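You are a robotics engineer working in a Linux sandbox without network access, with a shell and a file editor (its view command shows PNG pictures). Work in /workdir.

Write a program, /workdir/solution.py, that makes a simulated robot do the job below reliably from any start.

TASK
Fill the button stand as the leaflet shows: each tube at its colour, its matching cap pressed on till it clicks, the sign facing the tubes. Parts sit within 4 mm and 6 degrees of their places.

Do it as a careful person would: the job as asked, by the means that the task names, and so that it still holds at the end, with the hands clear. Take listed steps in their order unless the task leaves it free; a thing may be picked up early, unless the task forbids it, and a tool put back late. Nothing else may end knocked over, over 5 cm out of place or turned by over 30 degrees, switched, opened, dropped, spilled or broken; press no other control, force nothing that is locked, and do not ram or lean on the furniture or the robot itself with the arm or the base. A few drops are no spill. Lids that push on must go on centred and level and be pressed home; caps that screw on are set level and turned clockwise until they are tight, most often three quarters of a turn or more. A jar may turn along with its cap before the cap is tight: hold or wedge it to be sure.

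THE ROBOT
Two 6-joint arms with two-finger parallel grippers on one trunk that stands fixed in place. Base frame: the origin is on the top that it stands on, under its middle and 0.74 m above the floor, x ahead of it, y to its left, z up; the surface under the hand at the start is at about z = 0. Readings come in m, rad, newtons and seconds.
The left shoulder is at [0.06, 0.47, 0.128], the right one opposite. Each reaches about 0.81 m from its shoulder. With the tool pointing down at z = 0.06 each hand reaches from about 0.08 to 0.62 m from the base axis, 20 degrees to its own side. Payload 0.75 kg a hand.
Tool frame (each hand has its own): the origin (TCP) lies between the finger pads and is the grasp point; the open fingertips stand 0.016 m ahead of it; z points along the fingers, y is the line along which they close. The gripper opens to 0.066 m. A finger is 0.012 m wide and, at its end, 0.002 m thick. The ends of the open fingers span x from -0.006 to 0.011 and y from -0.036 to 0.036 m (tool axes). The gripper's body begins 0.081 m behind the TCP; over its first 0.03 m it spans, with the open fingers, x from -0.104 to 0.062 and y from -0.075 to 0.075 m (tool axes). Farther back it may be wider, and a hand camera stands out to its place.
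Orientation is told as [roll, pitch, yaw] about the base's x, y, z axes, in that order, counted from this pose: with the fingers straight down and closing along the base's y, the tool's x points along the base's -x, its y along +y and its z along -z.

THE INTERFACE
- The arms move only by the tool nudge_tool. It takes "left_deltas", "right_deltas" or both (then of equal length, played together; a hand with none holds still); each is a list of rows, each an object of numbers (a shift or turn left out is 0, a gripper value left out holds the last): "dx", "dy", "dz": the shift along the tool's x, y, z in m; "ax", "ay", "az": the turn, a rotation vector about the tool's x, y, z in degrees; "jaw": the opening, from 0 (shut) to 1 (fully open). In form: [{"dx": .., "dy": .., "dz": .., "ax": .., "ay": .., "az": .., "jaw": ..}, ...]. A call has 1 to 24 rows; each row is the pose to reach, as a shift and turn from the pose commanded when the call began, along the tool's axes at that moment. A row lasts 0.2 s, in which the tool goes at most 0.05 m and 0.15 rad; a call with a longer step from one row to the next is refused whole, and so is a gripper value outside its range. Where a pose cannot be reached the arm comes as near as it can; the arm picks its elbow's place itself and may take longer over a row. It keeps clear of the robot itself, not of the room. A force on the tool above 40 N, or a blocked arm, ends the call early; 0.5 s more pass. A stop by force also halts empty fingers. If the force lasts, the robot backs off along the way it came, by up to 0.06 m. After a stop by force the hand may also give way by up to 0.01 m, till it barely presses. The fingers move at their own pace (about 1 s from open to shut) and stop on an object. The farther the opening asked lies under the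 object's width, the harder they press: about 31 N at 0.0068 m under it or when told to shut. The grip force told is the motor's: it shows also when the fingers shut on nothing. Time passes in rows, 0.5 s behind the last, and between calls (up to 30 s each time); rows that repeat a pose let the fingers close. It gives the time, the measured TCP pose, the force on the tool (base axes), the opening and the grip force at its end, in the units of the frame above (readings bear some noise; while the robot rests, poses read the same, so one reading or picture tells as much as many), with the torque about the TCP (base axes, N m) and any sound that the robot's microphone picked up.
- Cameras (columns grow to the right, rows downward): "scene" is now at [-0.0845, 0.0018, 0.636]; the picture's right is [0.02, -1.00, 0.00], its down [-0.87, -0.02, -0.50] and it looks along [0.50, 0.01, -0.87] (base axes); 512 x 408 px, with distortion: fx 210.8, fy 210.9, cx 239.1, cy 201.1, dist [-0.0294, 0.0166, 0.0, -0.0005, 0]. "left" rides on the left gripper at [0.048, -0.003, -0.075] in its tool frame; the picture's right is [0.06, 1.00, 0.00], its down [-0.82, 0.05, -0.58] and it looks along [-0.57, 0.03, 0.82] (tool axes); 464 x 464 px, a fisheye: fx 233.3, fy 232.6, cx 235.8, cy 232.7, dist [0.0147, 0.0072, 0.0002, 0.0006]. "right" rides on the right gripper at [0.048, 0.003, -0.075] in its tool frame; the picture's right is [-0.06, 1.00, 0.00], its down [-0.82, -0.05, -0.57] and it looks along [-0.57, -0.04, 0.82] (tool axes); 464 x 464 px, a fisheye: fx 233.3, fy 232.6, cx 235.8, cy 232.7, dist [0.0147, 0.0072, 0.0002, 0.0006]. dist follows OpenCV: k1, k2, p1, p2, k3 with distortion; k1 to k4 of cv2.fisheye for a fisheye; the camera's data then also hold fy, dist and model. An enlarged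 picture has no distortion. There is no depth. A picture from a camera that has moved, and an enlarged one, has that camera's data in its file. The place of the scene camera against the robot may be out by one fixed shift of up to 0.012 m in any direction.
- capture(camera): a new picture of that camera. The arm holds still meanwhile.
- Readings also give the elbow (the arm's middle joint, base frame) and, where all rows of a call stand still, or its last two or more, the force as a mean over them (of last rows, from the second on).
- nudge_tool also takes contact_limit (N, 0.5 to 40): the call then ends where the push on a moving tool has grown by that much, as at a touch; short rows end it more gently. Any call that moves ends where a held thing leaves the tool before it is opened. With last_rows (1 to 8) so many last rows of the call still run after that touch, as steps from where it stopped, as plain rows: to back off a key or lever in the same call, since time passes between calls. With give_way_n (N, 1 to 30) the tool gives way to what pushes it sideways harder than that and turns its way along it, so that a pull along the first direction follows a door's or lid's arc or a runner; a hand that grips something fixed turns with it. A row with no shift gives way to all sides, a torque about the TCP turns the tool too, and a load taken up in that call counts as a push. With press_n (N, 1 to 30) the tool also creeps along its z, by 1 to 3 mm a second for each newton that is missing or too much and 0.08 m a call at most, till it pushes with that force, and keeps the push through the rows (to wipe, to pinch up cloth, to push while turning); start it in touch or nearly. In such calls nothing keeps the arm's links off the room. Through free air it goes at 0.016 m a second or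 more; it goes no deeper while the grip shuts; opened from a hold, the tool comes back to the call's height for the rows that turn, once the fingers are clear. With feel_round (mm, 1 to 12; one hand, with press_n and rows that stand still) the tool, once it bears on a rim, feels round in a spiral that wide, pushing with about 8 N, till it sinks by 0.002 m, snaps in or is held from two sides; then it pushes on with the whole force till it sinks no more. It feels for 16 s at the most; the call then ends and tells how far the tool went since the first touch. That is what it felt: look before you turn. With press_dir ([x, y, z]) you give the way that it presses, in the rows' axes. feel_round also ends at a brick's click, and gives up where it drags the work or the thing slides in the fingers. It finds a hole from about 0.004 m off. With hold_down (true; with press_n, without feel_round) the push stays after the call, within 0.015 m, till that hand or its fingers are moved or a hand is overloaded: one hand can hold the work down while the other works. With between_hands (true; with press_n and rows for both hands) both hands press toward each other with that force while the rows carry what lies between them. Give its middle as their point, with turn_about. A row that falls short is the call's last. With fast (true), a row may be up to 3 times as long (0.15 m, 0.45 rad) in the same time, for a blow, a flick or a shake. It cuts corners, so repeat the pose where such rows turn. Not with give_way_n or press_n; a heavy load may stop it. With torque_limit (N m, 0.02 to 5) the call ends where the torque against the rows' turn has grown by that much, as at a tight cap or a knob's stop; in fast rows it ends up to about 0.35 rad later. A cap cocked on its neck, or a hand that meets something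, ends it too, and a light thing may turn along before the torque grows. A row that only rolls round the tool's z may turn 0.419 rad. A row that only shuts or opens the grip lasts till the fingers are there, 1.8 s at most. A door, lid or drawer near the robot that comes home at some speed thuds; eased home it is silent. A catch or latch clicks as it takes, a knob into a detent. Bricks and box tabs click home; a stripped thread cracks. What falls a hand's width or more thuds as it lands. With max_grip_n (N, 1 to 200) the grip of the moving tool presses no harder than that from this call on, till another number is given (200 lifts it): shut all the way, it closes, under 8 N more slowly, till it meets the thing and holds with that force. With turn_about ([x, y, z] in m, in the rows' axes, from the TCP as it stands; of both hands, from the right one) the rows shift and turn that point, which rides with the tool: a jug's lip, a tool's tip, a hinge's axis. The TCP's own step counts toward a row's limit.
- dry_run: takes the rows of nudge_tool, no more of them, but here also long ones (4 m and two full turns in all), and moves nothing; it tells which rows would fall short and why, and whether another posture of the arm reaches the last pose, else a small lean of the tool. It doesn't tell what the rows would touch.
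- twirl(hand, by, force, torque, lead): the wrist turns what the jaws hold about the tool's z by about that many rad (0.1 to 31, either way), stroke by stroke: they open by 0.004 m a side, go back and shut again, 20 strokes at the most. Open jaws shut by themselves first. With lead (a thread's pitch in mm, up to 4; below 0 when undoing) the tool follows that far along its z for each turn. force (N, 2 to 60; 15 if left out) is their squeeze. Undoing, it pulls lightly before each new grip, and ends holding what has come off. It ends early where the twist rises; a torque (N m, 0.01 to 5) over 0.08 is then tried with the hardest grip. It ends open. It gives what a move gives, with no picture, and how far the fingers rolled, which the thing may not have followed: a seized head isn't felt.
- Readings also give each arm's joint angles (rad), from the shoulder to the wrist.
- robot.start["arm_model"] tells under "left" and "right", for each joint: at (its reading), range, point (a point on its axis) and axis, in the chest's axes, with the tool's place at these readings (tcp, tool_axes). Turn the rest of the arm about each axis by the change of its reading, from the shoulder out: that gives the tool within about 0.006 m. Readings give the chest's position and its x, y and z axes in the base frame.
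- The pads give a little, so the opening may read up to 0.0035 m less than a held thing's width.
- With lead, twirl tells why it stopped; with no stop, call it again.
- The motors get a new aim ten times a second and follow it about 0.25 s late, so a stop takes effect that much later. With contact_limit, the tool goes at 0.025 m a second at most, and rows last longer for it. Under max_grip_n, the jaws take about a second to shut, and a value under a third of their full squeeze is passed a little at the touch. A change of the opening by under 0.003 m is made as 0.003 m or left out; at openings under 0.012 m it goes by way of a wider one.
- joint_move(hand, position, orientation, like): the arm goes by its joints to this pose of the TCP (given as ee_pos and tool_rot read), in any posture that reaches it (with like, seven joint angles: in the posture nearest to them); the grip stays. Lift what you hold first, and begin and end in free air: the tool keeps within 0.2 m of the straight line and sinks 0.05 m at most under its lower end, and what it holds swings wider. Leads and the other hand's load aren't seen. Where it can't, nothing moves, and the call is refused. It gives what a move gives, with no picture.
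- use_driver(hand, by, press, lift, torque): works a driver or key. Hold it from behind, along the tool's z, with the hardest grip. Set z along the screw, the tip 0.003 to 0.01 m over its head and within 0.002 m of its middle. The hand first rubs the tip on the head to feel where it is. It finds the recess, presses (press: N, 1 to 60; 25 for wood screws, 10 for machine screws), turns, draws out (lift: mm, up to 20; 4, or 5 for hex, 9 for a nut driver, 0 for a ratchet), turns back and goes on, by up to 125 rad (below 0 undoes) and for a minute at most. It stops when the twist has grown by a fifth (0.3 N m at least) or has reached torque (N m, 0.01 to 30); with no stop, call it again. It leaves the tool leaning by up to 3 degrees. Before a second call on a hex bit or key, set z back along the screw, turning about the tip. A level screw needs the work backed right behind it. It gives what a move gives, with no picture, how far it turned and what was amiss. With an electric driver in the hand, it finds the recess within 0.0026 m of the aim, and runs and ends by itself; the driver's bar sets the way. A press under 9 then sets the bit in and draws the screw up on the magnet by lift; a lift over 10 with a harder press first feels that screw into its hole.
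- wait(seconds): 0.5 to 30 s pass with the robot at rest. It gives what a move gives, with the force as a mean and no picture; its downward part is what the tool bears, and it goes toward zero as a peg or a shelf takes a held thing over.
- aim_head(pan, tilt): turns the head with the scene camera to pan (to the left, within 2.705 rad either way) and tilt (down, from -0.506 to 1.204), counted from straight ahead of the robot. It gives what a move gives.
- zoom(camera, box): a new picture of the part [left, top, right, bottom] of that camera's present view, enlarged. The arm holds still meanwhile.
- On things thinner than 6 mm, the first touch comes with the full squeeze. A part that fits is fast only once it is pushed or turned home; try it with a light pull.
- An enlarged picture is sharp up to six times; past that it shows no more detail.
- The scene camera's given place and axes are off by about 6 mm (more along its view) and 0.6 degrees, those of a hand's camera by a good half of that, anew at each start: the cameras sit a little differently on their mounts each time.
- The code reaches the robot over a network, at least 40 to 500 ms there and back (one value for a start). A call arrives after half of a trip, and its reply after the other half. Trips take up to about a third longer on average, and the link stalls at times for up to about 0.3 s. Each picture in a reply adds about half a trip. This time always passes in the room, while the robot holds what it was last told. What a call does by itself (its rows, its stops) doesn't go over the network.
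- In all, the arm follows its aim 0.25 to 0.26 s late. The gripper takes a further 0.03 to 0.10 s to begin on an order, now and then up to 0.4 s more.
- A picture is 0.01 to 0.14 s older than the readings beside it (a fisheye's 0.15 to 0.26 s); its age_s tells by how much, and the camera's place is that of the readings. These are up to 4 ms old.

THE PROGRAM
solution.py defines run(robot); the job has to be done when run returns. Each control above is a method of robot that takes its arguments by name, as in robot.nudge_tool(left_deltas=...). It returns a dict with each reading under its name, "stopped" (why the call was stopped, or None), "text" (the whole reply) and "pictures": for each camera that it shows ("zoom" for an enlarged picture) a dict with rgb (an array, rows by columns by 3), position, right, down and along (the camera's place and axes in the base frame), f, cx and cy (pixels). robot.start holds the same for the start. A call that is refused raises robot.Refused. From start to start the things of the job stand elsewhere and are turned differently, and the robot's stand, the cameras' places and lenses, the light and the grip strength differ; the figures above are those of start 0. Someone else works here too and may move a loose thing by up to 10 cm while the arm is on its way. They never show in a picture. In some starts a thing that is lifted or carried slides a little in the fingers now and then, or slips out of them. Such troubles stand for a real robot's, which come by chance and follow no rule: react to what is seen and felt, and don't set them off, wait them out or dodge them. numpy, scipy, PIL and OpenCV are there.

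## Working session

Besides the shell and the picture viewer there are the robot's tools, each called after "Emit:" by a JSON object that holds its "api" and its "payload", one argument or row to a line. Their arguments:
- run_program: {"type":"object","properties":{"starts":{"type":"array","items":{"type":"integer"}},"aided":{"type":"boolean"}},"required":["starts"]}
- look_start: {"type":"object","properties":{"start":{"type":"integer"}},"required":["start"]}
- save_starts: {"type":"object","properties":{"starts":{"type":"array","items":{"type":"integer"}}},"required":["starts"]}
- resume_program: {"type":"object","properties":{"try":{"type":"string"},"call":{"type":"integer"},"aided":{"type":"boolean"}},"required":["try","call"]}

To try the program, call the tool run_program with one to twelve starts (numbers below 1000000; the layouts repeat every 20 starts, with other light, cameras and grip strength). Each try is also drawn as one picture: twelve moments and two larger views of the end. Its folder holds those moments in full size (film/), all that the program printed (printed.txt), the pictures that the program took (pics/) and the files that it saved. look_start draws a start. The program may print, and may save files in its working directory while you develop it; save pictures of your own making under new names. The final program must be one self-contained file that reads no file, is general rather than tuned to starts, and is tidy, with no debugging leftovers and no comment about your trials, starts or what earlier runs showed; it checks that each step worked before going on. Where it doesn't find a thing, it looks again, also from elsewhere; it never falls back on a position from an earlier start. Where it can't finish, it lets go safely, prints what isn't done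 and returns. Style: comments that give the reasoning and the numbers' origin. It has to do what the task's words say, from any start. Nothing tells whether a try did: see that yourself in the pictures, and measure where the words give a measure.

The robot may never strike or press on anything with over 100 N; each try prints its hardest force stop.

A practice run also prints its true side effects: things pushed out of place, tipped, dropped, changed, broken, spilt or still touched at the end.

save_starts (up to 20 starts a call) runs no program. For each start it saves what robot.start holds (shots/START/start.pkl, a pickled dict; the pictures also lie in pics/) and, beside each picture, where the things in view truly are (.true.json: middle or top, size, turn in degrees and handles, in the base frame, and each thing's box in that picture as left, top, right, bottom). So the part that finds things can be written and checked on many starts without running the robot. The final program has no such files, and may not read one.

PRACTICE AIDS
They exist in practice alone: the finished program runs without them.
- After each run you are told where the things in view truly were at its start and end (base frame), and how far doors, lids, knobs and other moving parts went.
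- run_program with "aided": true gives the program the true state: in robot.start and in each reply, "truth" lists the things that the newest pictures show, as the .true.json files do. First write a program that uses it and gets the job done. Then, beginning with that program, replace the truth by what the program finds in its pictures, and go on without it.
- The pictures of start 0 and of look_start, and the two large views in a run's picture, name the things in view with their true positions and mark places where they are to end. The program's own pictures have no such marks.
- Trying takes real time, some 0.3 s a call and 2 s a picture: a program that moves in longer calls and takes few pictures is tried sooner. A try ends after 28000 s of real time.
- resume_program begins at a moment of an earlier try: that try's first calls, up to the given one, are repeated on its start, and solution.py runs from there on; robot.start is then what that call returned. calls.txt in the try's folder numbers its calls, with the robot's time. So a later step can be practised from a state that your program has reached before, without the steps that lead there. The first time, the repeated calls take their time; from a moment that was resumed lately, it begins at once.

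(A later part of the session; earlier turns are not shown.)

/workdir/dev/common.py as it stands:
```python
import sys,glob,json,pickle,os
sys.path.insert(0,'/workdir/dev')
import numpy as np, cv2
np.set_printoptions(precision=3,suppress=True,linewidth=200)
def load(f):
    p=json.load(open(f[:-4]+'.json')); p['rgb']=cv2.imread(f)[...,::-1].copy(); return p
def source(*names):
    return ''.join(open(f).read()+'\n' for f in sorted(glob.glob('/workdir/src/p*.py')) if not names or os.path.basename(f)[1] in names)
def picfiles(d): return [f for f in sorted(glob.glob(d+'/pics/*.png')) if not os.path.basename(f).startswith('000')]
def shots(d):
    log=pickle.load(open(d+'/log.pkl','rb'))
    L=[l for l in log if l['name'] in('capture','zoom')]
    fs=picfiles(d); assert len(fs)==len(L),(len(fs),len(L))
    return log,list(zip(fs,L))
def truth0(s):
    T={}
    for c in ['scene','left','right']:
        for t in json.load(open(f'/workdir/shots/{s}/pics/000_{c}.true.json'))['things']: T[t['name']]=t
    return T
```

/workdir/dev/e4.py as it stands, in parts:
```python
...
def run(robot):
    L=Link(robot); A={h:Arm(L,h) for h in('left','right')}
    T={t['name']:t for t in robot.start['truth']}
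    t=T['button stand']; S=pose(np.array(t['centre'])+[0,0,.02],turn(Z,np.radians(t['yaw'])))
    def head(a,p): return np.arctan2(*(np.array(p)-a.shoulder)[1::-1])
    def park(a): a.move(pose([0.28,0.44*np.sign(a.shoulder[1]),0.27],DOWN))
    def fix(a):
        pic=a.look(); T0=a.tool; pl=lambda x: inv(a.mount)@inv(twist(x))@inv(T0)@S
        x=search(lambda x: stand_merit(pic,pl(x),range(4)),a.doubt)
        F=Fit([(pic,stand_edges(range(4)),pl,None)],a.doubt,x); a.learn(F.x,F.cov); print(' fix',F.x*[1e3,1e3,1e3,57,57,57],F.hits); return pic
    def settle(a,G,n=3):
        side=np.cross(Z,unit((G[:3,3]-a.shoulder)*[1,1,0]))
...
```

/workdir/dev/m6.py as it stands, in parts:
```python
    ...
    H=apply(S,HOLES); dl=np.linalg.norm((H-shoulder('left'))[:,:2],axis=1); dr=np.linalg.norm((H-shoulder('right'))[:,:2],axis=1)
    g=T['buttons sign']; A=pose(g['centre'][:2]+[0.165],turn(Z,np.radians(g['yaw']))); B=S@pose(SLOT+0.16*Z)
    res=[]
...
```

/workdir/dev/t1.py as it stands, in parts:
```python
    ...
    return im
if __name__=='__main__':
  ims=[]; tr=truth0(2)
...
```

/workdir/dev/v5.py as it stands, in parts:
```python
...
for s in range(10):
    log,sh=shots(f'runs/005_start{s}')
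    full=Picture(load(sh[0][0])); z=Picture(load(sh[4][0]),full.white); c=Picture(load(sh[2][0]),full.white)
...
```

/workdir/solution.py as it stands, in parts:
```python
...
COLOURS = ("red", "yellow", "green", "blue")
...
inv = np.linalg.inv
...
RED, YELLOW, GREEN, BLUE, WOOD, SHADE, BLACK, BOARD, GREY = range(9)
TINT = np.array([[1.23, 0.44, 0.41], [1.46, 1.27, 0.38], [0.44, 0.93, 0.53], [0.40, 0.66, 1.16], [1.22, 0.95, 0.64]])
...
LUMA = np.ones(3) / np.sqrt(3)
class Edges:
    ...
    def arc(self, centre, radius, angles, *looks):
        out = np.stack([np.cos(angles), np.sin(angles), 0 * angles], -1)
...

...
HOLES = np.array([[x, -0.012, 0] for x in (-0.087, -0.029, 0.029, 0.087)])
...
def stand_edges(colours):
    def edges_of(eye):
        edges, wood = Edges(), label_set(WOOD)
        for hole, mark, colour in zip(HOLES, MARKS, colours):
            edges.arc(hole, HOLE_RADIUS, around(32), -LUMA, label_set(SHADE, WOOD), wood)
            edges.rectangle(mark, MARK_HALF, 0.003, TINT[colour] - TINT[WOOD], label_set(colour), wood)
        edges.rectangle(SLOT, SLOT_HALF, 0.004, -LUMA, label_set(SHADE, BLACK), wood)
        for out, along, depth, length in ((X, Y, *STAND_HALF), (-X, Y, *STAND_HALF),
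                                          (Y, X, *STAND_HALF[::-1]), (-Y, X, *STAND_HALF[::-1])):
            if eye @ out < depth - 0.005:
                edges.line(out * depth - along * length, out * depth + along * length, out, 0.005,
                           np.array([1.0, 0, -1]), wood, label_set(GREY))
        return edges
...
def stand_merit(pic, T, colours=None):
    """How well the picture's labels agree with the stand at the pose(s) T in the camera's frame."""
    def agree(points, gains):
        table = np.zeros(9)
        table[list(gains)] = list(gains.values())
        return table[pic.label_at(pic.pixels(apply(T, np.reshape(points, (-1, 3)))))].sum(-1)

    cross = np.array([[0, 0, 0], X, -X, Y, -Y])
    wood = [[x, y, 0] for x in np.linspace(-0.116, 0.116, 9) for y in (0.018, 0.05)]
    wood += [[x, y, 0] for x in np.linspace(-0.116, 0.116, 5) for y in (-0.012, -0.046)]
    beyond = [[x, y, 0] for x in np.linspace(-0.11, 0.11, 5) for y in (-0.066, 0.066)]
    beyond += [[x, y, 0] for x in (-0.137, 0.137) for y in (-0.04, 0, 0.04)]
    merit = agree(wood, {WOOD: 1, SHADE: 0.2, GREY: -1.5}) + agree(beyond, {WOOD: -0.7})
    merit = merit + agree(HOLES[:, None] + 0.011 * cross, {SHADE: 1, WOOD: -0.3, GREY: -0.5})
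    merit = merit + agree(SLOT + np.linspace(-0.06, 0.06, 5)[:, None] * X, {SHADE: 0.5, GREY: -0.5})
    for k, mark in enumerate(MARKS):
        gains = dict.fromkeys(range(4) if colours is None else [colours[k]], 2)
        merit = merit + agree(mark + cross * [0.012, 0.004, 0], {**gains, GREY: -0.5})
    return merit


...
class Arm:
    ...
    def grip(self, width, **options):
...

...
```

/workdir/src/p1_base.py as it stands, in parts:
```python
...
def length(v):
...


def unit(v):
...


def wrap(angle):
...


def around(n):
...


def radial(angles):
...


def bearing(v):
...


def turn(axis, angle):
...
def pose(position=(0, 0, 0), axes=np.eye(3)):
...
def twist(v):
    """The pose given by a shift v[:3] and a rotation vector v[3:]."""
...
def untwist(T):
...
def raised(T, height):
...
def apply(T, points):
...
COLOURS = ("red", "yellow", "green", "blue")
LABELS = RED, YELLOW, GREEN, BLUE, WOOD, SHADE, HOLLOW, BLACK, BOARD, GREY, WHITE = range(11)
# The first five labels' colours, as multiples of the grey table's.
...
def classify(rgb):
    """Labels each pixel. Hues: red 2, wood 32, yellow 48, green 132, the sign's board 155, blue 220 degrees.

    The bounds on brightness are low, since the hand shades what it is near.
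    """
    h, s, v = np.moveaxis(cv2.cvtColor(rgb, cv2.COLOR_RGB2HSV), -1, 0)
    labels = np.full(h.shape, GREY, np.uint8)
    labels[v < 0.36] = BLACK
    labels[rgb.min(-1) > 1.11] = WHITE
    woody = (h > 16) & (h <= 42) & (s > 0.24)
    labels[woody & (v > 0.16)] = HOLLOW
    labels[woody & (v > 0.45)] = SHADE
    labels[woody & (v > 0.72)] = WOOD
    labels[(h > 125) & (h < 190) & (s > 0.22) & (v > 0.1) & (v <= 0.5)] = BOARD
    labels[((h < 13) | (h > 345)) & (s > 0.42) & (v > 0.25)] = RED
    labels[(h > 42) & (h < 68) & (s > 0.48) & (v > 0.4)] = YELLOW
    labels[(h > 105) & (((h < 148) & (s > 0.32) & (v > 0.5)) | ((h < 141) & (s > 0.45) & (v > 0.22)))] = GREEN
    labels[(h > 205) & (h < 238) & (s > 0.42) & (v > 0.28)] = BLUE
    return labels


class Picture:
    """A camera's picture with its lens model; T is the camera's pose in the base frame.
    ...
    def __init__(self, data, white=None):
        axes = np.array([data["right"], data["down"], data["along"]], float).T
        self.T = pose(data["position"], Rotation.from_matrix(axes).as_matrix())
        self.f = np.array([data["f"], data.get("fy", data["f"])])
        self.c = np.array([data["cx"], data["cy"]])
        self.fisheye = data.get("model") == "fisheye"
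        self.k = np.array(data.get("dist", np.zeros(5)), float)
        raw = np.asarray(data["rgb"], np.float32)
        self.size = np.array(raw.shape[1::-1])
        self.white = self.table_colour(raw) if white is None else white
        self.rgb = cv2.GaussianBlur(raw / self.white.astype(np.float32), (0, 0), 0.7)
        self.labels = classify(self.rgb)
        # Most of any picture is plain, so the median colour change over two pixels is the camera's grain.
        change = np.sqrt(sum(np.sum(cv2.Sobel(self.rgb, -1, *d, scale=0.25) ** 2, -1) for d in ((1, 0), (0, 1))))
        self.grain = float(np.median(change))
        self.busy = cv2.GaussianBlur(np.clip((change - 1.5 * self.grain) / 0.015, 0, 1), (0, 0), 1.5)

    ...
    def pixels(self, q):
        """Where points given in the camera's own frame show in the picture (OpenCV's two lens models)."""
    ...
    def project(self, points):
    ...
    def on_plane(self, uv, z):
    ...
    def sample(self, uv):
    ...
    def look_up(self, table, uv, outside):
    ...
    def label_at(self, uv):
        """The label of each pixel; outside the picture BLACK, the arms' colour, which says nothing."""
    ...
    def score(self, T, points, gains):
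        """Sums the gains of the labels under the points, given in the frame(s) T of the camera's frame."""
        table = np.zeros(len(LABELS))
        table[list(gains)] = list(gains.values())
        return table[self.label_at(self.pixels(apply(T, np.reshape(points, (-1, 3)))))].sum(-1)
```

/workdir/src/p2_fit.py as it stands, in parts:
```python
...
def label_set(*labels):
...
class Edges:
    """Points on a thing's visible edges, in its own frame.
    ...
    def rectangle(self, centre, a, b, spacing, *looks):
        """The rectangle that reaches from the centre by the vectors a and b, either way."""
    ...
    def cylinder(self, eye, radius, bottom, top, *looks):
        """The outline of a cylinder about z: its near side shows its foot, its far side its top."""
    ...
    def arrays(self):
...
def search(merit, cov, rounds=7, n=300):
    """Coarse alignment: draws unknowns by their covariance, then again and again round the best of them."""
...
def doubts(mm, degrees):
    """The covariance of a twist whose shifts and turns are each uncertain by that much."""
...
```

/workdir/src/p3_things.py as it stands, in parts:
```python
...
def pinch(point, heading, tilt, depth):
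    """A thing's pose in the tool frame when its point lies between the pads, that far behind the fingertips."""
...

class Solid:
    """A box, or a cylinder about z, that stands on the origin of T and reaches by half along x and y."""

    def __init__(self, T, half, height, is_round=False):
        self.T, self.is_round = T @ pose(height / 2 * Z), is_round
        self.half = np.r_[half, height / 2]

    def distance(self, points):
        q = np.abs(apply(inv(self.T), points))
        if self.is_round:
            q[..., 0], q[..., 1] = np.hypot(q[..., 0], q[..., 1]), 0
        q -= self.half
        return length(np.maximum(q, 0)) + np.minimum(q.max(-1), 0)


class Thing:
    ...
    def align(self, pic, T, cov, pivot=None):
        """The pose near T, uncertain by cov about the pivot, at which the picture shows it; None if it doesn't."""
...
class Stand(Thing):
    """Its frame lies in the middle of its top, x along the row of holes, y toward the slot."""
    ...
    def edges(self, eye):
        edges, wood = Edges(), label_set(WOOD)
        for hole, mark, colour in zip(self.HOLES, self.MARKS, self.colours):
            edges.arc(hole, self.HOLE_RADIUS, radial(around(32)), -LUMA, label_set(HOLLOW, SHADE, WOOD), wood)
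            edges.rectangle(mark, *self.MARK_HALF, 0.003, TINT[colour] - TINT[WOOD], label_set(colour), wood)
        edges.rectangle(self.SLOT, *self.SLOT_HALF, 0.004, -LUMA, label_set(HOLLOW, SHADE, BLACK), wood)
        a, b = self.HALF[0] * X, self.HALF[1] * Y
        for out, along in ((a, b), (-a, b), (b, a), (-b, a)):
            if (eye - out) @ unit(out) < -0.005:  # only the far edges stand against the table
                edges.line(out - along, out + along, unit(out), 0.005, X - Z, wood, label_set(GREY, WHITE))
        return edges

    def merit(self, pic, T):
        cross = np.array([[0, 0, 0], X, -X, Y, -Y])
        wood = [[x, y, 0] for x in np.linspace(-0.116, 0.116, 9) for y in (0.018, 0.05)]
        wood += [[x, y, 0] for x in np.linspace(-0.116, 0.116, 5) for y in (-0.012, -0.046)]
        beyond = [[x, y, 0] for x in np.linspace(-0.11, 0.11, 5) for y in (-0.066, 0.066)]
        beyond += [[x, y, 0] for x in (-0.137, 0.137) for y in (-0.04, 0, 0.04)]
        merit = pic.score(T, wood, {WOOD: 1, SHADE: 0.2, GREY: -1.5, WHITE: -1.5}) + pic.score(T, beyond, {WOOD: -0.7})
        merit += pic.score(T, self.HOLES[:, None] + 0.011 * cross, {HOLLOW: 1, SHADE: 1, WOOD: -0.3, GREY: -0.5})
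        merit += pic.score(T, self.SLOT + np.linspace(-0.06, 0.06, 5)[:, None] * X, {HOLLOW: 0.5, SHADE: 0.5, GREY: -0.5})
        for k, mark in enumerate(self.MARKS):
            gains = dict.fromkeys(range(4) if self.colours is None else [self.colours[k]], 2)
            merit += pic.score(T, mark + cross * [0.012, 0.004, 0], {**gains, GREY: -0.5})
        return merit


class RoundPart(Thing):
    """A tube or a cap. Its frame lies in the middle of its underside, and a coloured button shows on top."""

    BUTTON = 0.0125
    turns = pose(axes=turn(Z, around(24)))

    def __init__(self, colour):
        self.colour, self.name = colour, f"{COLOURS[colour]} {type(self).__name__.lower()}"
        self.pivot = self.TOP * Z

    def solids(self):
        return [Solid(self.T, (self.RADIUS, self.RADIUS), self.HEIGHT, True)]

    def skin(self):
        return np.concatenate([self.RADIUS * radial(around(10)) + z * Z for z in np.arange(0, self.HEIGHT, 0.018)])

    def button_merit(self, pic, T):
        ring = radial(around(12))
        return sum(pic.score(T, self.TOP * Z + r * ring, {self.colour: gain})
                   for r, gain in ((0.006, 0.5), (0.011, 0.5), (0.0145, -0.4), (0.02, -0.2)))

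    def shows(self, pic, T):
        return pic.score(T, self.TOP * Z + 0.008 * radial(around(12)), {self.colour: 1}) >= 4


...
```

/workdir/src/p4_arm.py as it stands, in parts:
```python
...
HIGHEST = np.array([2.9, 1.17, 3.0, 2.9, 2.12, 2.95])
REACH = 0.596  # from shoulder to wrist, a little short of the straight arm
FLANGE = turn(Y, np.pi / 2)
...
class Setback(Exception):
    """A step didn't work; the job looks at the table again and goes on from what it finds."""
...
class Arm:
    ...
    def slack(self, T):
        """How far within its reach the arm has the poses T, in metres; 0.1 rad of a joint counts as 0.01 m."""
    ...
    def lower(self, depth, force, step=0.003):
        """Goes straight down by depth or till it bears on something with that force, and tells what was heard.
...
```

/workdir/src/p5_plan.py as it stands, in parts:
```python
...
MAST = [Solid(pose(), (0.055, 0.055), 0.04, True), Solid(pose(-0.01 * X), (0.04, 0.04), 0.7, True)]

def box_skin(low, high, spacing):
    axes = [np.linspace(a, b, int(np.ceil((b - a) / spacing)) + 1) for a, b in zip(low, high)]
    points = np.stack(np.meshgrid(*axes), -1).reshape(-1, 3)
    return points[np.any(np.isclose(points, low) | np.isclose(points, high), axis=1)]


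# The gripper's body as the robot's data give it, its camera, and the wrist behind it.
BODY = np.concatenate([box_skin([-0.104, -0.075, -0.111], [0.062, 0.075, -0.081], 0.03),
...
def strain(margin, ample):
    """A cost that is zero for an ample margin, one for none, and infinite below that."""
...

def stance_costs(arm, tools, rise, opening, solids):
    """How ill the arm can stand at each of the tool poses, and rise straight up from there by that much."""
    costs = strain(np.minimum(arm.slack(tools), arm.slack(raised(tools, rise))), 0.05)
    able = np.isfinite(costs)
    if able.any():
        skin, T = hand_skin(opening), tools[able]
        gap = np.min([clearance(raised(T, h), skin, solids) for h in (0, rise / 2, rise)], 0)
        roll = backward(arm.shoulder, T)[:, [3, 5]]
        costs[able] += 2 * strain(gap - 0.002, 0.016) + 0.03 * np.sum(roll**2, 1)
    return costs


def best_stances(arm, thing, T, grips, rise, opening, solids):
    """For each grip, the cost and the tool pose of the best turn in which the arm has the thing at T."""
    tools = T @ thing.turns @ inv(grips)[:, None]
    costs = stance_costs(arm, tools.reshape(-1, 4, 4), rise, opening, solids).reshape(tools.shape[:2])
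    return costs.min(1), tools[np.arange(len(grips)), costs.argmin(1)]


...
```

```bash
cd /workdir; python3 - <<'E'
def sub(f,a,b):
    s=open(f).read(); assert a in s,(f,a); open(f,'w').write(s.replace(a,b))
f='src/p3_things.py'
s=open(f).read()
s=s[:s.index('class RoundPart')]+'''class Leaflet(Thing):
    """Only an obstacle: a white board that leans back. Its frame lies in the middle of its foot, y to the back."""

    name, least_merit = "leaflet", 25
    HALF, SLANT = 0.21, pose(axes=turn(X, np.radians(-28)))

    def solids(self):
        return [Solid(self.T @ self.SLANT @ pose(0.03 * Y), (self.HALF, 0.03), 0.30),
                Solid(self.T @ pose(0.13 * Y), (self.HALF, 0.065), 0.12)]

    def merit(self, pic, T):
        def border(by):
            foot = [[x, 0, -by] for x in np.linspace(-0.2, 0.2, 24)]
            return foot + [[side * (self.HALF + by), 0, z] for side in (-1, 1) for z in np.linspace(0.01, 0.2, 10)]

        T = T @ self.SLANT
        face = [[x, 0, z] for x in np.linspace(-0.18, 0.18, 8) for z in np.linspace(0.03, 0.27, 5)]
        return (pic.score(T, face, {WHITE: 0.5}) + pic.score(T, border(-0.007), {WHITE: 1})
                + pic.score(T, border(0.012), {WHITE: -1}))


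class Part(Thing):
    """A thing to be put in. WIDTH lies between the fingers, which open by GAPE more to take it. The hand looks
    at it from RISE above the grip. It goes SEAT deep into its place, which is first seen from ENTRY above."""

    done = False

    @property
    def least_opening(self):
        return min(0.7 * self.WIDTH, self.WIDTH - 0.0035)


class RoundPart(Part):
    """A tube or a cap. Its frame lies in the middle of its underside, and a coloured button shows on top."""

    BUTTON, GAPE = 0.0125, 0.022
    turns = pose(axes=turn(Z, around(24)))

    def __init__(self, colour):
        self.colour, self.name = colour, f"{COLOURS[colour]} {type(self).__name__.lower()}"
        self.pivot = self.TOP * Z

    def solids(self):
        return [Solid(self.T, (self.RADIUS, self.RADIUS), self.HEIGHT, True)]

    def skin(self):
        return np.concatenate([self.RADIUS * radial(around(10)) + z * Z for z in np.arange(0, self.HEIGHT, 0.018)])

    def grips(self):
        """Poses in the tool frame, and their costs: a tilted hand reaches farther, but sees the top less well."""
        tilts = np.radians([4, 11, 18, 24, 29])
        return np.array([pinch(self.GRIP * Z, 0, tilt, self.DEPTH) for tilt in tilts]), 6 * (tilts - 0.15) ** 2

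    def ring(self, pic, T, radius, gains):
        return pic.score(T, self.TOP * Z + radius * radial(around(12)), gains)

    def button_merit(self, pic, T):
        return sum(self.ring(pic, T, radius, {self.colour: gain})
                   for radius, gain in ((0.006, 0.5), (0.0105, 0.5), (0.015, -0.4), (0.02, -0.2)))

    def shows(self, pic, T):
        return self.ring(pic, T, 0.008, {self.colour: 1}) >= 4


class Tube(RoundPart):
    RADIUS, BORE, HEIGHT, TOP = 0.016, 0.015, 0.090, 0.0855
    WIDTH, GRIP, DEPTH, RISE, SEAT, ENTRY = 0.032, 0.070, 0.014, 0.052, Stand.HOLE_DEPTH, 0.108
    least_merit = 8

    def edges(self, eye):
        edges, out, colour = Edges(), radial(around(48)), label_set(self.colour)
        edges.cylinder(eye, self.RADIUS, 0, self.HEIGHT, OUTLINE, ~label_set(HOLLOW, BLACK))
        # The rim is paler than what shows through the mouth, most of all in the channel that the colour lacks.
        edges.arc(self.HEIGHT * Z, self.BORE, out, -np.eye(3)[TINT[self.colour].argmin()])
        # The top button may lie a millimetre off the axis, so only a few points of its far edge count.
        far = out[::3][out[::3] @ unit(eye * [1, 1, 0]) < -0.2]
        edges.arc(self.TOP * Z, self.BUTTON, far, TINT[self.colour] - 1, colour, ~colour)
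        return edges

    def merit(self, pic, T):
        """The stack of buttons makes the clear tube busy with edges, against plain table or wood."""
        edges = Edges()
        edges.cylinder(inv(T[0])[:3, 3], self.RADIUS, 0, self.HEIGHT, OUTLINE)
        points, _, outward = edges.arrays()[:3]
        merit = self.button_merit(pic, T)
        for offset, gain in ((-0.004, 0.1), (-0.0005, 0.2), (0.0015, -0.2), (0.004, -0.1)):
            merit += gain * pic.look_up(pic.busy, pic.pixels(apply(T, points + offset * outward)), 0.3).sum(-1)
        return merit

    def far_merit(self, pic, T):
        """From afar a tube is a button without a white ring, with a dull stack under it."""
        return (self.button_merit(pic, T) + self.ring(pic, T, 0.016, {WHITE: -0.5})
                + pic.score(T, np.linspace(0.03, 0.06, 4)[:, None] * Z, {WOOD: -0.5, WHITE: -0.5}))


class Cap(RoundPart):
    RADIUS, BODY, HEIGHT, TOP = 0.019, 0.016, 0.0194, 0.0194
    WIDTH, GRIP, DEPTH, RISE, SEAT, ENTRY = 0.038, 0.0105, 0.007, 0.04, 0.014, 0.065
    least_hits, least_merit = 25, 13

    def edges(self, eye):
        edges, colour = Edges(), label_set(self.colour)
        edges.cylinder(eye, self.BUTTON, self.BODY, self.TOP, TINT[self.colour] - 1.3, colour, ~colour)
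        edges.cylinder(eye, self.RADIUS, 0, self.BODY, OUTLINE)
        return edges

    def merit(self, pic, T):
        return self.button_merit(pic, T)

    def far_merit(self, pic, T):
        return self.button_merit(pic, T) + self.ring(pic, T, 0.016, {WHITE: 0.5})


class Sign(Part):
    """A dark green board with wooden edges. Its frame lies in the middle of its lower edge; the print faces -y."""

    name, least_merit = "sign", 20
    HALF, HEIGHT, IN_HOLDER = 0.070, 0.160, 0.005
    WIDTH, GAPE, RISE, SEAT, ENTRY = 0.004, 0.03, 0.045, 0.025, 0.05
    turns, pivot = pose()[None], 0.1 * Z

    def solids(self):
        return [Solid(self.T, (self.HALF, self.WIDTH / 2), self.HEIGHT)]

    def skin(self):
        return box_skin([-self.HALF, -0.002, 0], [self.HALF, 0.002, self.HEIGHT], 0.018)

    def merit(self, pic, T):
        xs, zs = np.linspace(-0.064, 0.064, 6), np.linspace(0.032, 0.155, 6)
        beyond = [[x, 0, z] for x in (-0.077, 0.077) for z in zs] + [[x, 0, z] for x in xs for z in (0.168, -0.008)]
        return pic.score(T, [[x, 0, z] for x in xs for z in zs], {BOARD: 1}) + pic.score(T, beyond, {BOARD: -1})

    def edges(self, eye):
        edges, board = Edges(), label_set(BOARD)
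        edges.rectangle(np.sign(eye[1]) * self.WIDTH / 2 * Y + self.HEIGHT / 2 * Z, self.HALF * X, self.HEIGHT / 2 * Z,
                        0.004, -LUMA, board, ~label_set(BOARD, BLACK))
        return edges

    def shows_print(self, pic):
        """Whether the side toward the camera bears the pale lettering, which lies in a band under the top."""
        band = np.array([[x, 0, z] for x in np.linspace(-0.05, 0.05, 40) for z in np.linspace(0.125, 0.148, 8)])
        return np.mean(pic.sample(pic.project(apply(self.T, band)))[:, 1] > 0.5) > 0.06

'''
open(f,'w').write(s)
s=open('src/p5_plan.py').read()
i=s.index('def box_skin'); j=s.index("# The gripper's body")
sub(f,'class Solid:',s[i:j]+'class Solid:')
open('src/p5_plan.py','w').write(s[:i].rstrip()+'\n'+s[j:])
E
cat > src/p6_table.py <<'E'

# ---------------------------------------------------------------- what lies where

WORK_LOW, WORK_HIGH = np.array([-0.05, -0.55]), np.array([0.72, 0.55])  # the part of the table that is searched


def refine(pic, merit, T, cov):
    """The best pose near T by that merit, and its merit."""
    def merits(x):
        return merit(pic, inv(pic.T) @ T @ twist(x))

    x = search(merits, cov, 5, 150)
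    return merits(x[None])[0], T @ twist(x)


def best_match(pic, merit, label, seen_at, frames, cov, allowed=None):
    """Tries a thing in each of the frames at the pixels with that label, taken to lie seen_at over the table."""
    uv = np.argwhere(pic.labels == label)[:, ::-1]
    places = pic.on_plane(uv[::len(uv) // 250 + 1], seen_at) * [1, 1, 0]
    places = places[np.all((places[:, :2] > WORK_LOW) & (places[:, :2] < WORK_HIGH), 1)]
    if allowed is not None:
        places = places[allowed(places)]
    if not len(places):
        return -np.inf, None
    T = (pose(places)[:, None] @ frames).reshape(-1, 4, 4)
    return best_of(refine(pic, merit, T[k], cov) for k in np.argsort(-merit(pic, inv(pic.T) @ T))[:4])


def best_of(finds):
    return max(finds, key=lambda find: find[0])


def upright(T, height):
    return pose([*T[:2, 3], height], turn(Z, bearing(T[:3, 0])))


def turns_at(height, angles):
    return pose(height * Z, turn(Z, angles))


class Table:
    """The things of the job and the obstacles, as the pictures last showed them."""

    def __init__(self, link):
        self.link, self.stand, self.leaflet, self.sign = link, Stand(), Leaflet(), Sign()
        self.tubes, self.caps = [Tube(c) for c in range(4)], [Cap(c) for c in range(4)]
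        self.parts = [*self.tubes, *self.caps, self.sign]  # in the leaflet's order
        self.holder, self.correction, self.pictures = [], None, []

    def solids(self, *without):
        things = [thing for thing in (self.stand, self.leaflet, *self.parts) if thing not in without]
        return MAST + self.holder + [solid for thing in things if thing.T is not None for solid in thing.solids()]

    def place(self, part):
        """The pose in which the part is to end."""
        stand = self.stand
        if part is self.sign:
            return stand.T @ pose(stand.SLOT - part.SEAT * Z)
        foot = stand.HOLES[stand.colours.index(part.colour)] - stand.HOLE_DEPTH * Z
        return stand.T @ pose(foot + (Tube.HEIGHT - Cap.SEAT) * Z if isinstance(part, Cap) else foot)

    def survey(self, in_hand):
        """Finds everything with the scene camera. A part that doesn't show is left without a pose."""
        whole = self.link.capture("scene")
        self.find_stand(whole)
        merit, T = best_match(whole, self.leaflet.merit, WHITE, 0, turns_at(0, np.radians(np.arange(-130, -45, 6))),
                              doubts([20, 10, 0], [0, 0, 4]), lambda places: np.abs(places[:, 1]) < 0.4)
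        if merit > self.leaflet.least_merit:
            self.leaflet.T = T
        self.pictures = [self.link.zoom("scene", whole, box_skin([0.05, y, 0], [0.58, y + 0.5, 0.05], 1))
                         for y in (-0.04, -0.46)]
        for part in self.parts:
            if part in in_hand:
                part.T = None
            elif not part.done:
                self.spot(part, self.pictures if part is not self.sign else [whole])
        sign = self.sign
        if sign.T is not None and not sign.done:
            close = self.link.zoom("scene", whole, apply(sign.T, 1.15 * (sign.skin() - sign.pivot) + sign.pivot))
            self.orient_sign(close)

    def find_stand(self, whole):
        """The stand lies level and its size is known, so the first sight of it also corrects the camera's pose."""
        stand, first = self.stand, self.correction is None
        if not first:
            whole.T = self.correction @ whole.T
        cov = doubts([6, 6, 0], [0, 0, 3])
        finds = [best_match(whole, stand.merit, WOOD, stand.HEIGHT, turns_at(stand.HEIGHT, around(48)), cov)]
        _, T = best_of(finds if first else finds + [refine(whole, stand.merit, stand.T, cov)])
        if T is None:
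            raise Setback("the stand doesn't show")
        close = self.link.zoom("scene", whole, apply(T, box_skin([-0.14, -0.07, 0], [0.14, 0.07, 0], 1)))
        if first:
            _, T = refine(close, stand.merit, T, doubts([3, 3, 8], [0, 0, 1.5]))
            marks = close.label_at(close.project(apply(T, stand.MARKS))).tolist()
            if sorted(marks) != [RED, YELLOW, GREEN, BLUE]:
                raise Setback("the stand's colour marks don't show")
            stand.colours = marks
        seen = stand.align(close, T, doubts([5, 5, 8], [0.6, 0.6, 2]) if first else doubts([4, 4, 0.5], [0, 0, 2]))
        if seen is None:
            raise Setback("the stand doesn't show")
        T = upright(seen, stand.HEIGHT)
        if first:
            self.correction = T @ inv(seen)
            whole.T = self.correction @ whole.T
        else:
            for part in self.parts:
                if part.done:
                    part.T = T @ inv(stand.T) @ part.T
        stand.T = T

    def on_stand(self, places):
        return np.all(np.abs(apply(inv(self.stand.T), places)[..., :2]) < self.stand.HALF + 0.005, -1)

    def under_leaflet(self, places):
        if self.leaflet.T is None:
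            return np.zeros(len(places), bool)
        x, y, _ = apply(inv(self.leaflet.T), places).T
        return (np.abs(x) < self.leaflet.HALF + 0.03) & (y > -0.01)

    def spot(self, part, pictures):
        """Seeks a part in the pictures: in its place, on the table or on the stand."""
        if part is self.sign:
            merit, T = best_of(best_match(pic, part.merit, BOARD, 0.1, turns_at(part.IN_HOLDER, around(36)[:18]),
                                          doubts([10, 10, 0], [0, 0, 6]), lambda places: ~self.under_leaflet(places))
                               for pic in pictures)
        else:
            cov = doubts([3, 3, 0], [0, 0, 0])
            merit, T = best_of(refine(pic, part.far_merit, self.place(part), cov) for pic in pictures)
            if merit < part.least_merit or length((T - self.place(part))[:2, 3]) > 0.008:
                levels = ((0, lambda places: ~self.on_stand(places) & ~self.under_leaflet(places)),
                          (self.stand.HEIGHT, self.on_stand))
                merit, T = best_of(best_match(pic, part.far_merit, part.colour, level + part.TOP, pose(level * Z)[None],
                                              cov, allowed) for pic in pictures for level, allowed in levels)
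        part.T, part.last_merit = (T if merit >= part.least_merit else None), merit

    def orient_sign(self, pic):
        sign = self.sign
        seen = sign.align(pic, sign.T, doubts([6, 6, 2], [1, 0.5, 4]))
        if seen is not None:
            sign.T = upright(seen, sign.IN_HOLDER)
        if sign.shows_print(pic) != (apply(inv(sign.T), pic.T[:3, 3])[1] < 0):
            sign.T = sign.T @ pose(axes=turn(Z, np.pi))
        self.holder = [Solid(upright(sign.T, 0), (0.08, 0.03), 0.03)]

E
cat > dev/t3.py <<'E'
from common import *
import time
exec(source('1','2','3','4','5','6'))
class FL:
    def __init__(s,sh): s.sh=sh; s.k=0
    def capture(s,c): return Picture(load(s.sh[0][0]))
    def zoom(s,c,whole,pts):
        p=Picture(load(s.sh[[3,1,2,4][s.k]][0]),whole.white); s.k+=1; p.T=whole.T; return p
for s in range(10):
    log,sh=shots(f'runs/005_start{s}'); tr=truth0(s); t=Table(FL(sh)); t0=time.time(); t.survey([])
    S=pose(tr['button stand']['centre'][:2]+[.04],turn(Z,np.radians(tr['button stand']['yaw'])))
    off=(t.stand.T-S)[:2,3]
    o=f'{s} {time.time()-t0:.1f}s off {(off*1e3).round()} yaw {np.degrees(wrap(bearing(t.stand.T[:3,0])-bearing(S[:3,0]))):.1f} |'
    for p in t.parts:
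        n='buttons sign' if p is t.sign else p.name.replace(' ',' button ')
        o+=f' {p.last_merit:.0f}:'+('None' if p.T is None else '%.0f'%(1e3*length(p.T[:2,3]-off-tr[n]['centre'][:2])))
    o+=' syaw %.1f'%np.degrees(wrap(bearing(t.sign.T[:3,0])-np.radians(tr['buttons sign']['yaw'])))
    L=pose(tr['leaflet']['centre'][:2]+[0],turn(Z,np.radians(tr['leaflet']['yaw'])))@pose(-.0965*Y)
    print(o,'leaf',None if t.leaflet.T is None else (untwist(inv(L)@pose([*-off,0])@t.leaflet.T)[[0,1,5]]*[1e3,1e3,57]).round())
E
python3 dev/t3.py
```

```text
0 1.7s off [ 2. -5.] yaw 0.5 | 12:3 11:2 12:1 12:1 18:1 18:1 18:2 18:2 25:21 syaw 5.0 leaf [ 4. 16.  2.]
1 1.7s off [2. 6.] yaw 0.9 | 10:3 10:1 12:0 10:3 18:1 18:2 17:2 18:3 28:21 syaw -4.2 leaf [-137.   15.   -1.]
2 1.8s off [-13.   7.] yaw 0.4 | 12:2 10:4 12:1 12:2 18:1 18:1 17:1 18:2 33:3 syaw 0.1 leaf [-2. 16.  1.]
3 1.7s off [-3. -2.] yaw 0.6 | 12:0 12:4 11:2 12:0 18:1 18:1 18:2 18:0 30:22 syaw 0.9 leaf [ 1. 21.  2.]
4 1.8s off [-8. -1.] yaw 0.3 | 12:5 9:5 12:3 12:5 18:2 18:1 18:1 18:1 22:3 syaw -0.0 leaf [ 1. 17.  2.]Traceback (most recent call last):
  File "/workdir/dev/t3.py", line 17, in <module>
    o+=' syaw %.1f'%np.degrees(wrap(bearing(t.sign.T[:3,0])-np.radians(tr['buttons sign']['yaw'])))
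                                            ~~~~~~~~^^^^^^
TypeError: 'NoneType' object is not subscriptable
```

```bash
cd /workdir; cat >> dev/common.py <<'E'
PAL=np.array([[0,0,255],[0,255,255],[0,255,0],[255,0,0],[90,160,230],[50,100,150],[20,50,90],[0,0,0],[90,90,0],[128,128,128],[255,255,255]],np.uint8)
def rgb8(p): return np.clip(p.rgb[...,::-1]*170,0,255).astype(np.uint8)
E
cat > dev/t4.py <<'E'
from common import *
exec(source('1','2'))
ims=[]
for s in (1,5,0):
    log,sh=shots(f'runs/005_start{s}'); p=Picture(load(sh[0][0])); z=Picture(load(sh[2][0]),p.white)
    ims.append(np.vstack([rgb8(p)[:280],PAL[p.labels][:280],PAL[z.labels][:280]]))
cv2.imwrite('view/a.png',np.hstack(ims))
E
python3 dev/t4.py
```

```text
(no output)
```

View /workdir/view/a.png

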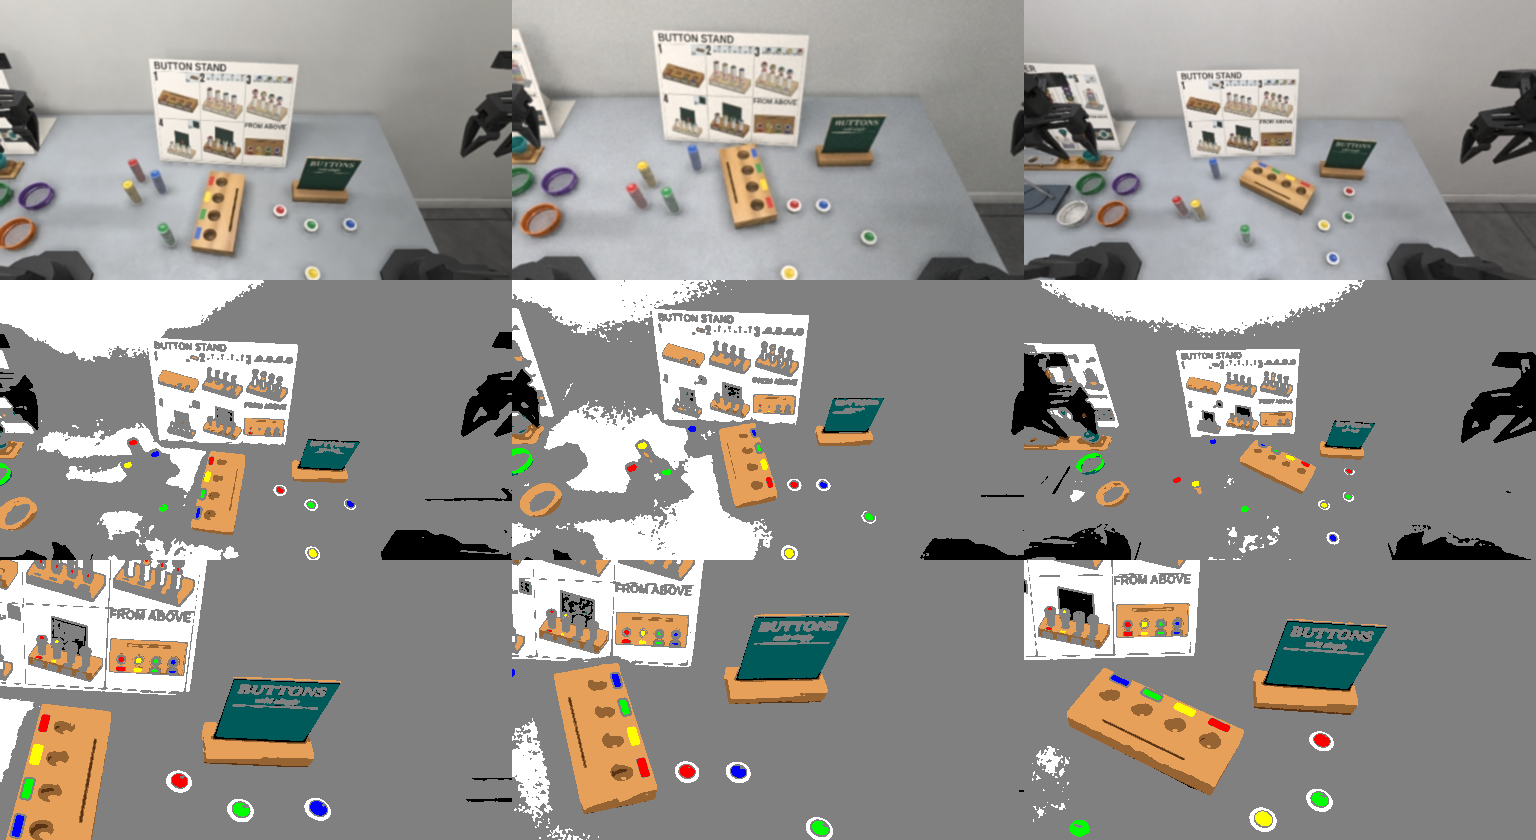

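```bash
cd /workdir; cat > dev/ed.py <<'E'
import glob
def sub(a,b,n=1):
    fs=[f for f in sorted(glob.glob('/workdir/src/p*.py')) if a in open(f).read()]
    assert fs,('missing',a)
    tot=sum(open(f).read().count(a) for f in fs)
    assert n==0 or tot==n,(tot,a)
    for f in fs:
        s=open(f).read(); open(f,'w').write(s.replace(a,b))
def between(a,b,new):
    fs=[f for f in sorted(glob.glob('/workdir/src/p*.py')) if a in open(f).read()]
    assert len(fs)==1,(fs,a)
    s=open(fs[0]).read(); assert s.count(a)==1,a
    i=s.index(a); j=s.index(b,i+len(a)) if b else len(s)
    open(fs[0],'w').write(s[:i]+new+s[j:])
E
cd dev; python3 - <<'E'
from ed import *
sub('BOARD, GREY, WHITE = range(11)','BOARD, GREY = range(10)')
sub('    labels[rgb.min(-1) > 1.11] = WHITE\n','')
sub('        self.labels = classify(self.rgb)\n','        self.labels, self.pale = classify(self.rgb), self.rgb.min(-1)\n')
sub('''points, (-1, 3)))))].sum(-1)
''','''points, (-1, 3)))))].sum(-1)

    def whiter(self, T, inside, outside):
        """Counts the points inside that are clearly whiter than their partners outside, and than the table."""
        a, b = (self.look_up(self.pale, self.pixels(apply(T, points)), 0) for points in (inside, outside))
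        return np.clip((a - np.maximum(b, 0.95)) / 0.12, 0, 1).sum(-1)
''')
sub('label_set(GREY, WHITE)','label_set(GREY)')
sub('GREY: -1.5, WHITE: -1.5}','GREY: -1.5}')
between('''        def border(by):''','''class Part''','''        def border(by):
            return ([[x, 0, -by] for x in np.linspace(-0.2, 0.2, 24)]
                    + [[side * (self.HALF + by), 0, z] for side in (-1, 1) for z in np.linspace(0.01, 0.28, 14)])

        return sum(pic.whiter(T @ self.SLANT, border(-by), border(2 * by)) for by in (0.005, 0.012)) / 2


''')
sub('name, least_merit = "leaflet", 25','name, least_merit = "leaflet", 18')
sub('''    def shows(self, pic, T):
        return self.ring''','''    def white_ring(self, pic, T):
        out = radial(around(12))
        return pic.whiter(T, 0.016 * out + (self.TOP - 0.003) * Z, 0.026 * out + (self.TOP - 0.003) * Z)

    def shows(self, pic, T):
        return self.ring''')
sub('''self.ring(pic, T, 0.016, {WHITE: -0.5})
                + pic.score(T, np.linspace(0.03, 0.06, 4)[:, None] * Z, {WOOD: -0.5, WHITE: -0.5}))''','''0.5 * self.white_ring(pic, T)
                + pic.score(T, np.linspace(0.03, 0.06, 4)[:, None] * Z, {WOOD: -0.5}))''')
sub('(self.button_merit(pic, T) + 0.5 * self.white_ring','(self.button_merit(pic, T) - 0.5 * self.white_ring')
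sub('self.ring(pic, T, 0.016, {WHITE: 0.5})','0.5 * self.white_ring(pic, T)')
between('''        xs, zs = np.linspace(-0.064''','''    def edges''','''        """Board along its lower half and up its sides, clear of the lettering, and none round it."""
        xs, zs = np.linspace(-0.064, 0.064, 7), np.linspace(0.034, 0.153, 7)
        board = [[x, 0, z] for x in xs for z in zs if z < 0.08 or z > 0.15 or abs(x) > 0.06]
        beyond = [[x, 0, z] for x in (-0.077, 0.077) for z in zs] + [[x, 0, z] for x in xs for z in (0.168, -0.008)]
        return pic.score(T, board, {BOARD: 1}) + pic.score(T, beyond, {BOARD: -1})

''')
sub('''def best_match(pic, merit, label, seen_at, frames, cov, allowed=None):
    """Tries a thing in each of the frames at the pixels with that label, taken to lie seen_at over the table."""
    uv = np.argwhere(pic.labels == label)[:, ::-1]''','''def best_match(pic, merit, mask, seen_at, frames, cov, allowed=None):
    """Tries a thing in each of the frames at the pixels of the mask, taken to lie seen_at over the table."""
    uv = np.argwhere(mask)[:, ::-1]''')
between('''        merit, T = best_match(whole, self.leaflet.merit''','''        if merit > self''','''        foot = (whole.pale[:-3] > 1.1) & (whole.pale[:-3] > whole.pale[3:] + 0.12)
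        merit, T = best_match(whole, self.leaflet.merit, foot, 0, turns_at(0, np.radians(np.arange(-130, -45, 3))),
                              doubts([25, 6, 0], [0, 0, 2]), lambda places: np.abs(places[:, 1]) < 0.4)
        self.leaflet.last_merit = merit
''')
sub('self.spot(part, self.pictures if part is not self.sign else [whole])','self.spot(part, self.pictures)')
sub('best_match(whole, stand.merit, WOOD, stand.HEIGHT','best_match(whole, stand.merit, whole.labels == WOOD, stand.HEIGHT')
sub('best_match(pic, part.merit, BOARD, 0.1','best_match(pic, part.merit, pic.labels == BOARD, 0.095')
sub('part.far_merit, part.colour, level','part.far_merit, pic.labels == part.colour, level')
sub('''    places = pic.on_plane(uv[::len(uv) // 250 + 1], seen_at) * [1, 1, 0]
''','''    places = pic.on_plane(np.random.default_rng(0).permutation(uv)[:3000], seen_at) * [1, 1, 0]
''')
sub('T = (pose(places)[:, None] @ frames)','T = (pose(places[:300])[:, None] @ frames)')
sub('doubts([6, 6, 2], [1, 0.5, 4])','doubts([6, 10, 3], [1, 0.5, 4])')
E
cd ..; sed -i "s/print(o,'leaf',/print(o,'leaf %.0f'%t.leaflet.last_merit,/; s/pose(-.0965\*Y)/pose(-.08*Y)/" dev/t3.py; python3 dev/t3.py
```

```text
0 2.2s off [ 2. -5.] yaw 0.5 | 12:2 11:2 12:1 12:2 18:1 18:1 18:2 18:2 34:1 syaw 0.0 leaf 49 [ 4. -1.  3.]
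1 2.4s off [3. 6.] yaw 0.9 | 12:3 10:1 11:1 10:2 18:2 18:3 17:2 18:3 34:3 syaw 0.2 leaf 50 [-2. -6.  1.]
2 2.3s off [-13.   7.] yaw 0.4 | 12:2 10:4 12:1 11:1 18:1 18:1 17:1 18:2 34:3 syaw -0.0 leaf 49 [ 3. -3.  2.]
3 2.3s off [-3. -2.] yaw 0.6 | 12:1 12:4 11:2 12:1 18:1 18:0 17:2 18:0 34:2 syaw 0.7 leaf 47 [3. 7. 4.]
4 2.1s off [-9. -0.] yaw 0.3 | 11:5 9:4 12:3 11:5 18:2 18:1 18:0 18:1 33:2 syaw 0.1 leaf 49 [ 0. -1.  1.]
5 2.1s off [ -1. -10.] yaw -0.3 | 12:2 12:1 11:2 11:2 18:2 18:2 18:3 16:3 34:1 syaw 0.2 leaf 50 [ 2. -4.  1.]
6 2.0s off [-8.  5.] yaw 0.7 | 12:2 12:3 12:2 12:1 18:2 18:2 17:2 18:2 34:3 syaw 0.2 leaf 47 [-0.  1.  2.]
7 2.1s off [-6. -7.] yaw -0.3 | 12:2 10:1 12:0 10:3 17:1 18:1 18:2 16:1 34:2 syaw 0.2 leaf 50 [-1. -2.  1.]
8 2.1s off [-17.   3.] yaw 1.1 | 11:1 12:3 11:1 11:2 18:2 18:3 18:4 18:4 34:5 syaw 1.1 leaf 50 [-4. -4.  1.]
9 2.1s off [-2. 15.] yaw -0.0 | 12:3 12:3 12:5 12:3 18:1 18:2 16:3 18:2 34:1 syaw -0.3 leaf 49 [ 5. -5.  2.]
```

```bash
cd /workdir/dev; python3 - <<'E'
from ed import *
sub('''    def merit(self, pic, T):
        """Board along''','''    def grips(self):
        """Poses in the tool frame, and their costs. The hand may lean along the board to reach farther.

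        Best is a grip near the middle, with the hand's camera out past the board's end, where it sees the corner.
        """
        spots = [(x, 0.147) for x in np.linspace(-0.056, 0.056, 9)] + [(-0.057, 0.125), (-0.057, 0.1)]
        grips, costs = [], []
        for heading in (0, np.pi):
            for tilt in np.radians([-20, -10, 0, 10, 20, 30, 40, 50, 60, 70]):
                for x, z in spots:
                    held = pinch(x * radial(heading) + z * Z, heading, tilt, 0.009)
                    if Solid(held, (self.HALF, 0.08), self.HEIGHT).distance(BODY).min() > 0.01:
                        past = -x + 0.044 * np.cos(tilt) + 0.082 * np.sin(tilt) - self.HALF
                        grips.append(held)
                        costs.append(100 * x**2 + 0.3 * tilt**2 + 0.5 * (past < 0.015))
        return np.array(grips), np.array(costs)

    def merit(self, pic, T):
        """Board along''')
sub('def stance_costs(arm, tools, rise, opening, solids):','def stance_costs(arm, tools, rise, opening, solids, give):')
sub('arm.slack(raised(tools, rise))), 0.05)','arm.slack(raised(tools, rise))) + give, 0.05)')
sub('strain(gap - 0.002, 0.016)','strain(gap - 0.003 + give, 0.015)')
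sub('def best_stances(arm, thing, T, grips, rise, opening, solids):','def best_stances(arm, thing, T, grips, rise, opening, solids, give=0):')
sub('rise, opening, solids).reshape','rise, opening, solids, give).reshape')
sub('REACH = 0.596','REACH = 0.594')
E
cat > t5.py <<'E'
from common import *
exec(source('1','2','3','4','5','6'))
class FA(Arm):
    tool=None
    def __init__(s,n): s.name=n; s.shoulder=np.array([.06,.47*(1 if n=='left' else -1),.128])
def table(s):
    tr=truth0(s); t=Table(None)
    P=lambda n,z: pose(tr[n]['centre'][:2]+[z],turn(Z,np.radians(tr[n]['yaw'])))
    t.stand.T=P('button stand',.04); t.stand.colours=[0,1,2,3]; t.leaflet.T=P('leaflet',0)@pose(-.08*Y)
    t.sign.T=P('buttons sign',.005); t.holder=[Solid(upright(t.sign.T,0),(.08,.03),.03)]
    for p in t.parts[:8]: p.T=P(p.name.replace(' ',' button '),0)
    return t
arms=[FA('left'),FA('right')]
if __name__=='__main__':
  for s in range(20):
    t=table(s); o=f'{s:2}'
    for p in t.parts:
        G,c=p.grips(); so=t.solids(p)
        pk=[best_stances(a,p,p.T,G,p.RISE,p.WIDTH+p.GAPE,so)[0] for a in arms]
        so=t.solids(p,t.tubes[p.colour] if isinstance(p,Cap) else p)
        pt=[best_stances(a,p,t.place(p),G,p.ENTRY,p.WIDTH+.008,so)[0] for a in arms]
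        tot=np.array(pk)+pt+c; i,k=np.unravel_index(tot.argmin(),tot.shape)
        H=inv(G[k]); tilt=np.degrees(np.arccos(-H[2,2]))
        if np.isfinite(tot.min()): o+=f' {"LR"[i]}{tot.min():.1f}/{tilt:2.0f}'+(f' u{H[:3,3]@-unit(H[:3,0]*[1,1,0])*1e3:.0f} z{H[2,3]*1e3:.0f}' if p is t.sign else '')
        else: o+=' [%s>%s]'%(''.join(n for n,v in zip('LR',pk) if np.isfinite(v.min())),''.join(n+'%.1f'%(v+c).min() for n,v in zip('LR',pt) if np.isfinite(v.min())))
        p.T=t.place(p)
    print(o)
E
time python3 t5.py
```

```text
 0 [L>R0.0] L1.6/29 R0.3/18 L0.7/24 R0.1/11 R0.0/11 R0.3/18 R1.1/29 R0.3/10 u-25 z155
 1 L0.1/11 L0.0/11 L0.0/11 L0.0/11 L0.6/24 R0.9/18 R0.6/18 R0.5/18 R0.5/40 u-1 z155
 2 L0.0/11 L0.0/11 L0.0/11 L0.4/18 R0.1/11 R0.1/11 R0.1/11 R0.1/11 [R>L0.1]
 3 L0.0/11 L0.3/18 L0.8/18 L1.7/29 R0.2/18 L0.2/18 R1.6/24 L1.1/24 L1.8/70 u-62 z131
 4 L1.5/29 [L>R0.0] R0.6/24 [L>R0.9] R0.0/11 R0.0/11 R0.2/18 R0.7/24 R0.2/30 u-14 z155
 5 L0.1/11 L0.5/18 L0.8/18 L1.5/24 R0.1/11 R0.2/18 R0.9/24 R2.0/29 R1.6/30 u-57 z108
 6 L0.1/11 L0.7/24 [L>R0.0] R0.9/24 R0.3/18 R0.1/11 R0.0/11 R0.1/ 4 R1.1/70 u-19 z153
 7 L0.2/11 L0.5/18 L1.2/29 R1.4/29 R0.1/11 R0.0/11 R0.3/11 R0.6/18 R0.8/10 u-54 z108
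 8 L0.0/11 L0.0/11 L0.3/18 L0.9/24 R0.0/11 R0.1/11 R0.0/11 R0.3/11 R1.5/70 u-19 z153
 9 L0.5/18 L0.3/18 L0.2/18 L0.2/18 R0.0/11 R0.0/11 R0.9/29 R1.5/29 R0.4/20 u-27 z155
10 [L>R0.3] [L>R0.1] R0.0/11 L0.7/24 R0.2/18 R0.0/11 R0.1/ 4 R0.2/ 4 R0.2/10 u-25 z155
11 L0.0/11 L0.4/18 R0.1/11 [L>R0.0] R0.9/29 R0.0/11 R0.0/11 R0.0/ 4 R0.1/10 u-25 z155
12 L0.5/24 L1.6/29 R0.0/11 [L>R0.0] R0.5/24 R0.1/11 R0.0/11 R0.3/11 R0.4/40 u-15 z155
13 L0.1/ 4 L0.0/11 L0.0/11 L0.0/11 L0.2/18 L0.2/18 R0.2/11 R0.2/11 R0.8/ 0 u-53 z107
14 L0.0/11 L0.0/11 L0.0/11 L0.0/11 R0.0/11 R0.1/11 R0.4/18 L0.2/11 [R>L0.2R0.4]
15 L0.1/ 4 L0.0/11 L0.0/11 L0.0/11 R0.4/11 L0.0/11 R0.8/24 L0.8/24 L0.5/50 u-17 z155
16 L0.0/11 L0.2/11 L0.4/18 L0.8/18 R0.0/11 R0.0/11 R0.5/11 R0.4/18 R0.6/40 u-1 z155
17 L0.1/11 L0.1/11 L0.0/11 L0.0/11 R0.8/24 R0.3/18 R0.0/11 R0.1/ 4 R0.3/30 u-14 z155
18 L0.5/24 L0.2/11 L0.0/11 L0.0/11 [R>L0.3] L0.1/11 R1.4/29 R0.7/24 R0.7/60 u-18 z154
19 L1.7/29 [L>R0.1] R0.0/11 [L>R0.0] R0.8/24 R0.0/11 R0.0/11 R0.0/11 R0.2/10 u-25 z155
real	0m23.031s
user	0m21.863s
sys	0m1.285s
```

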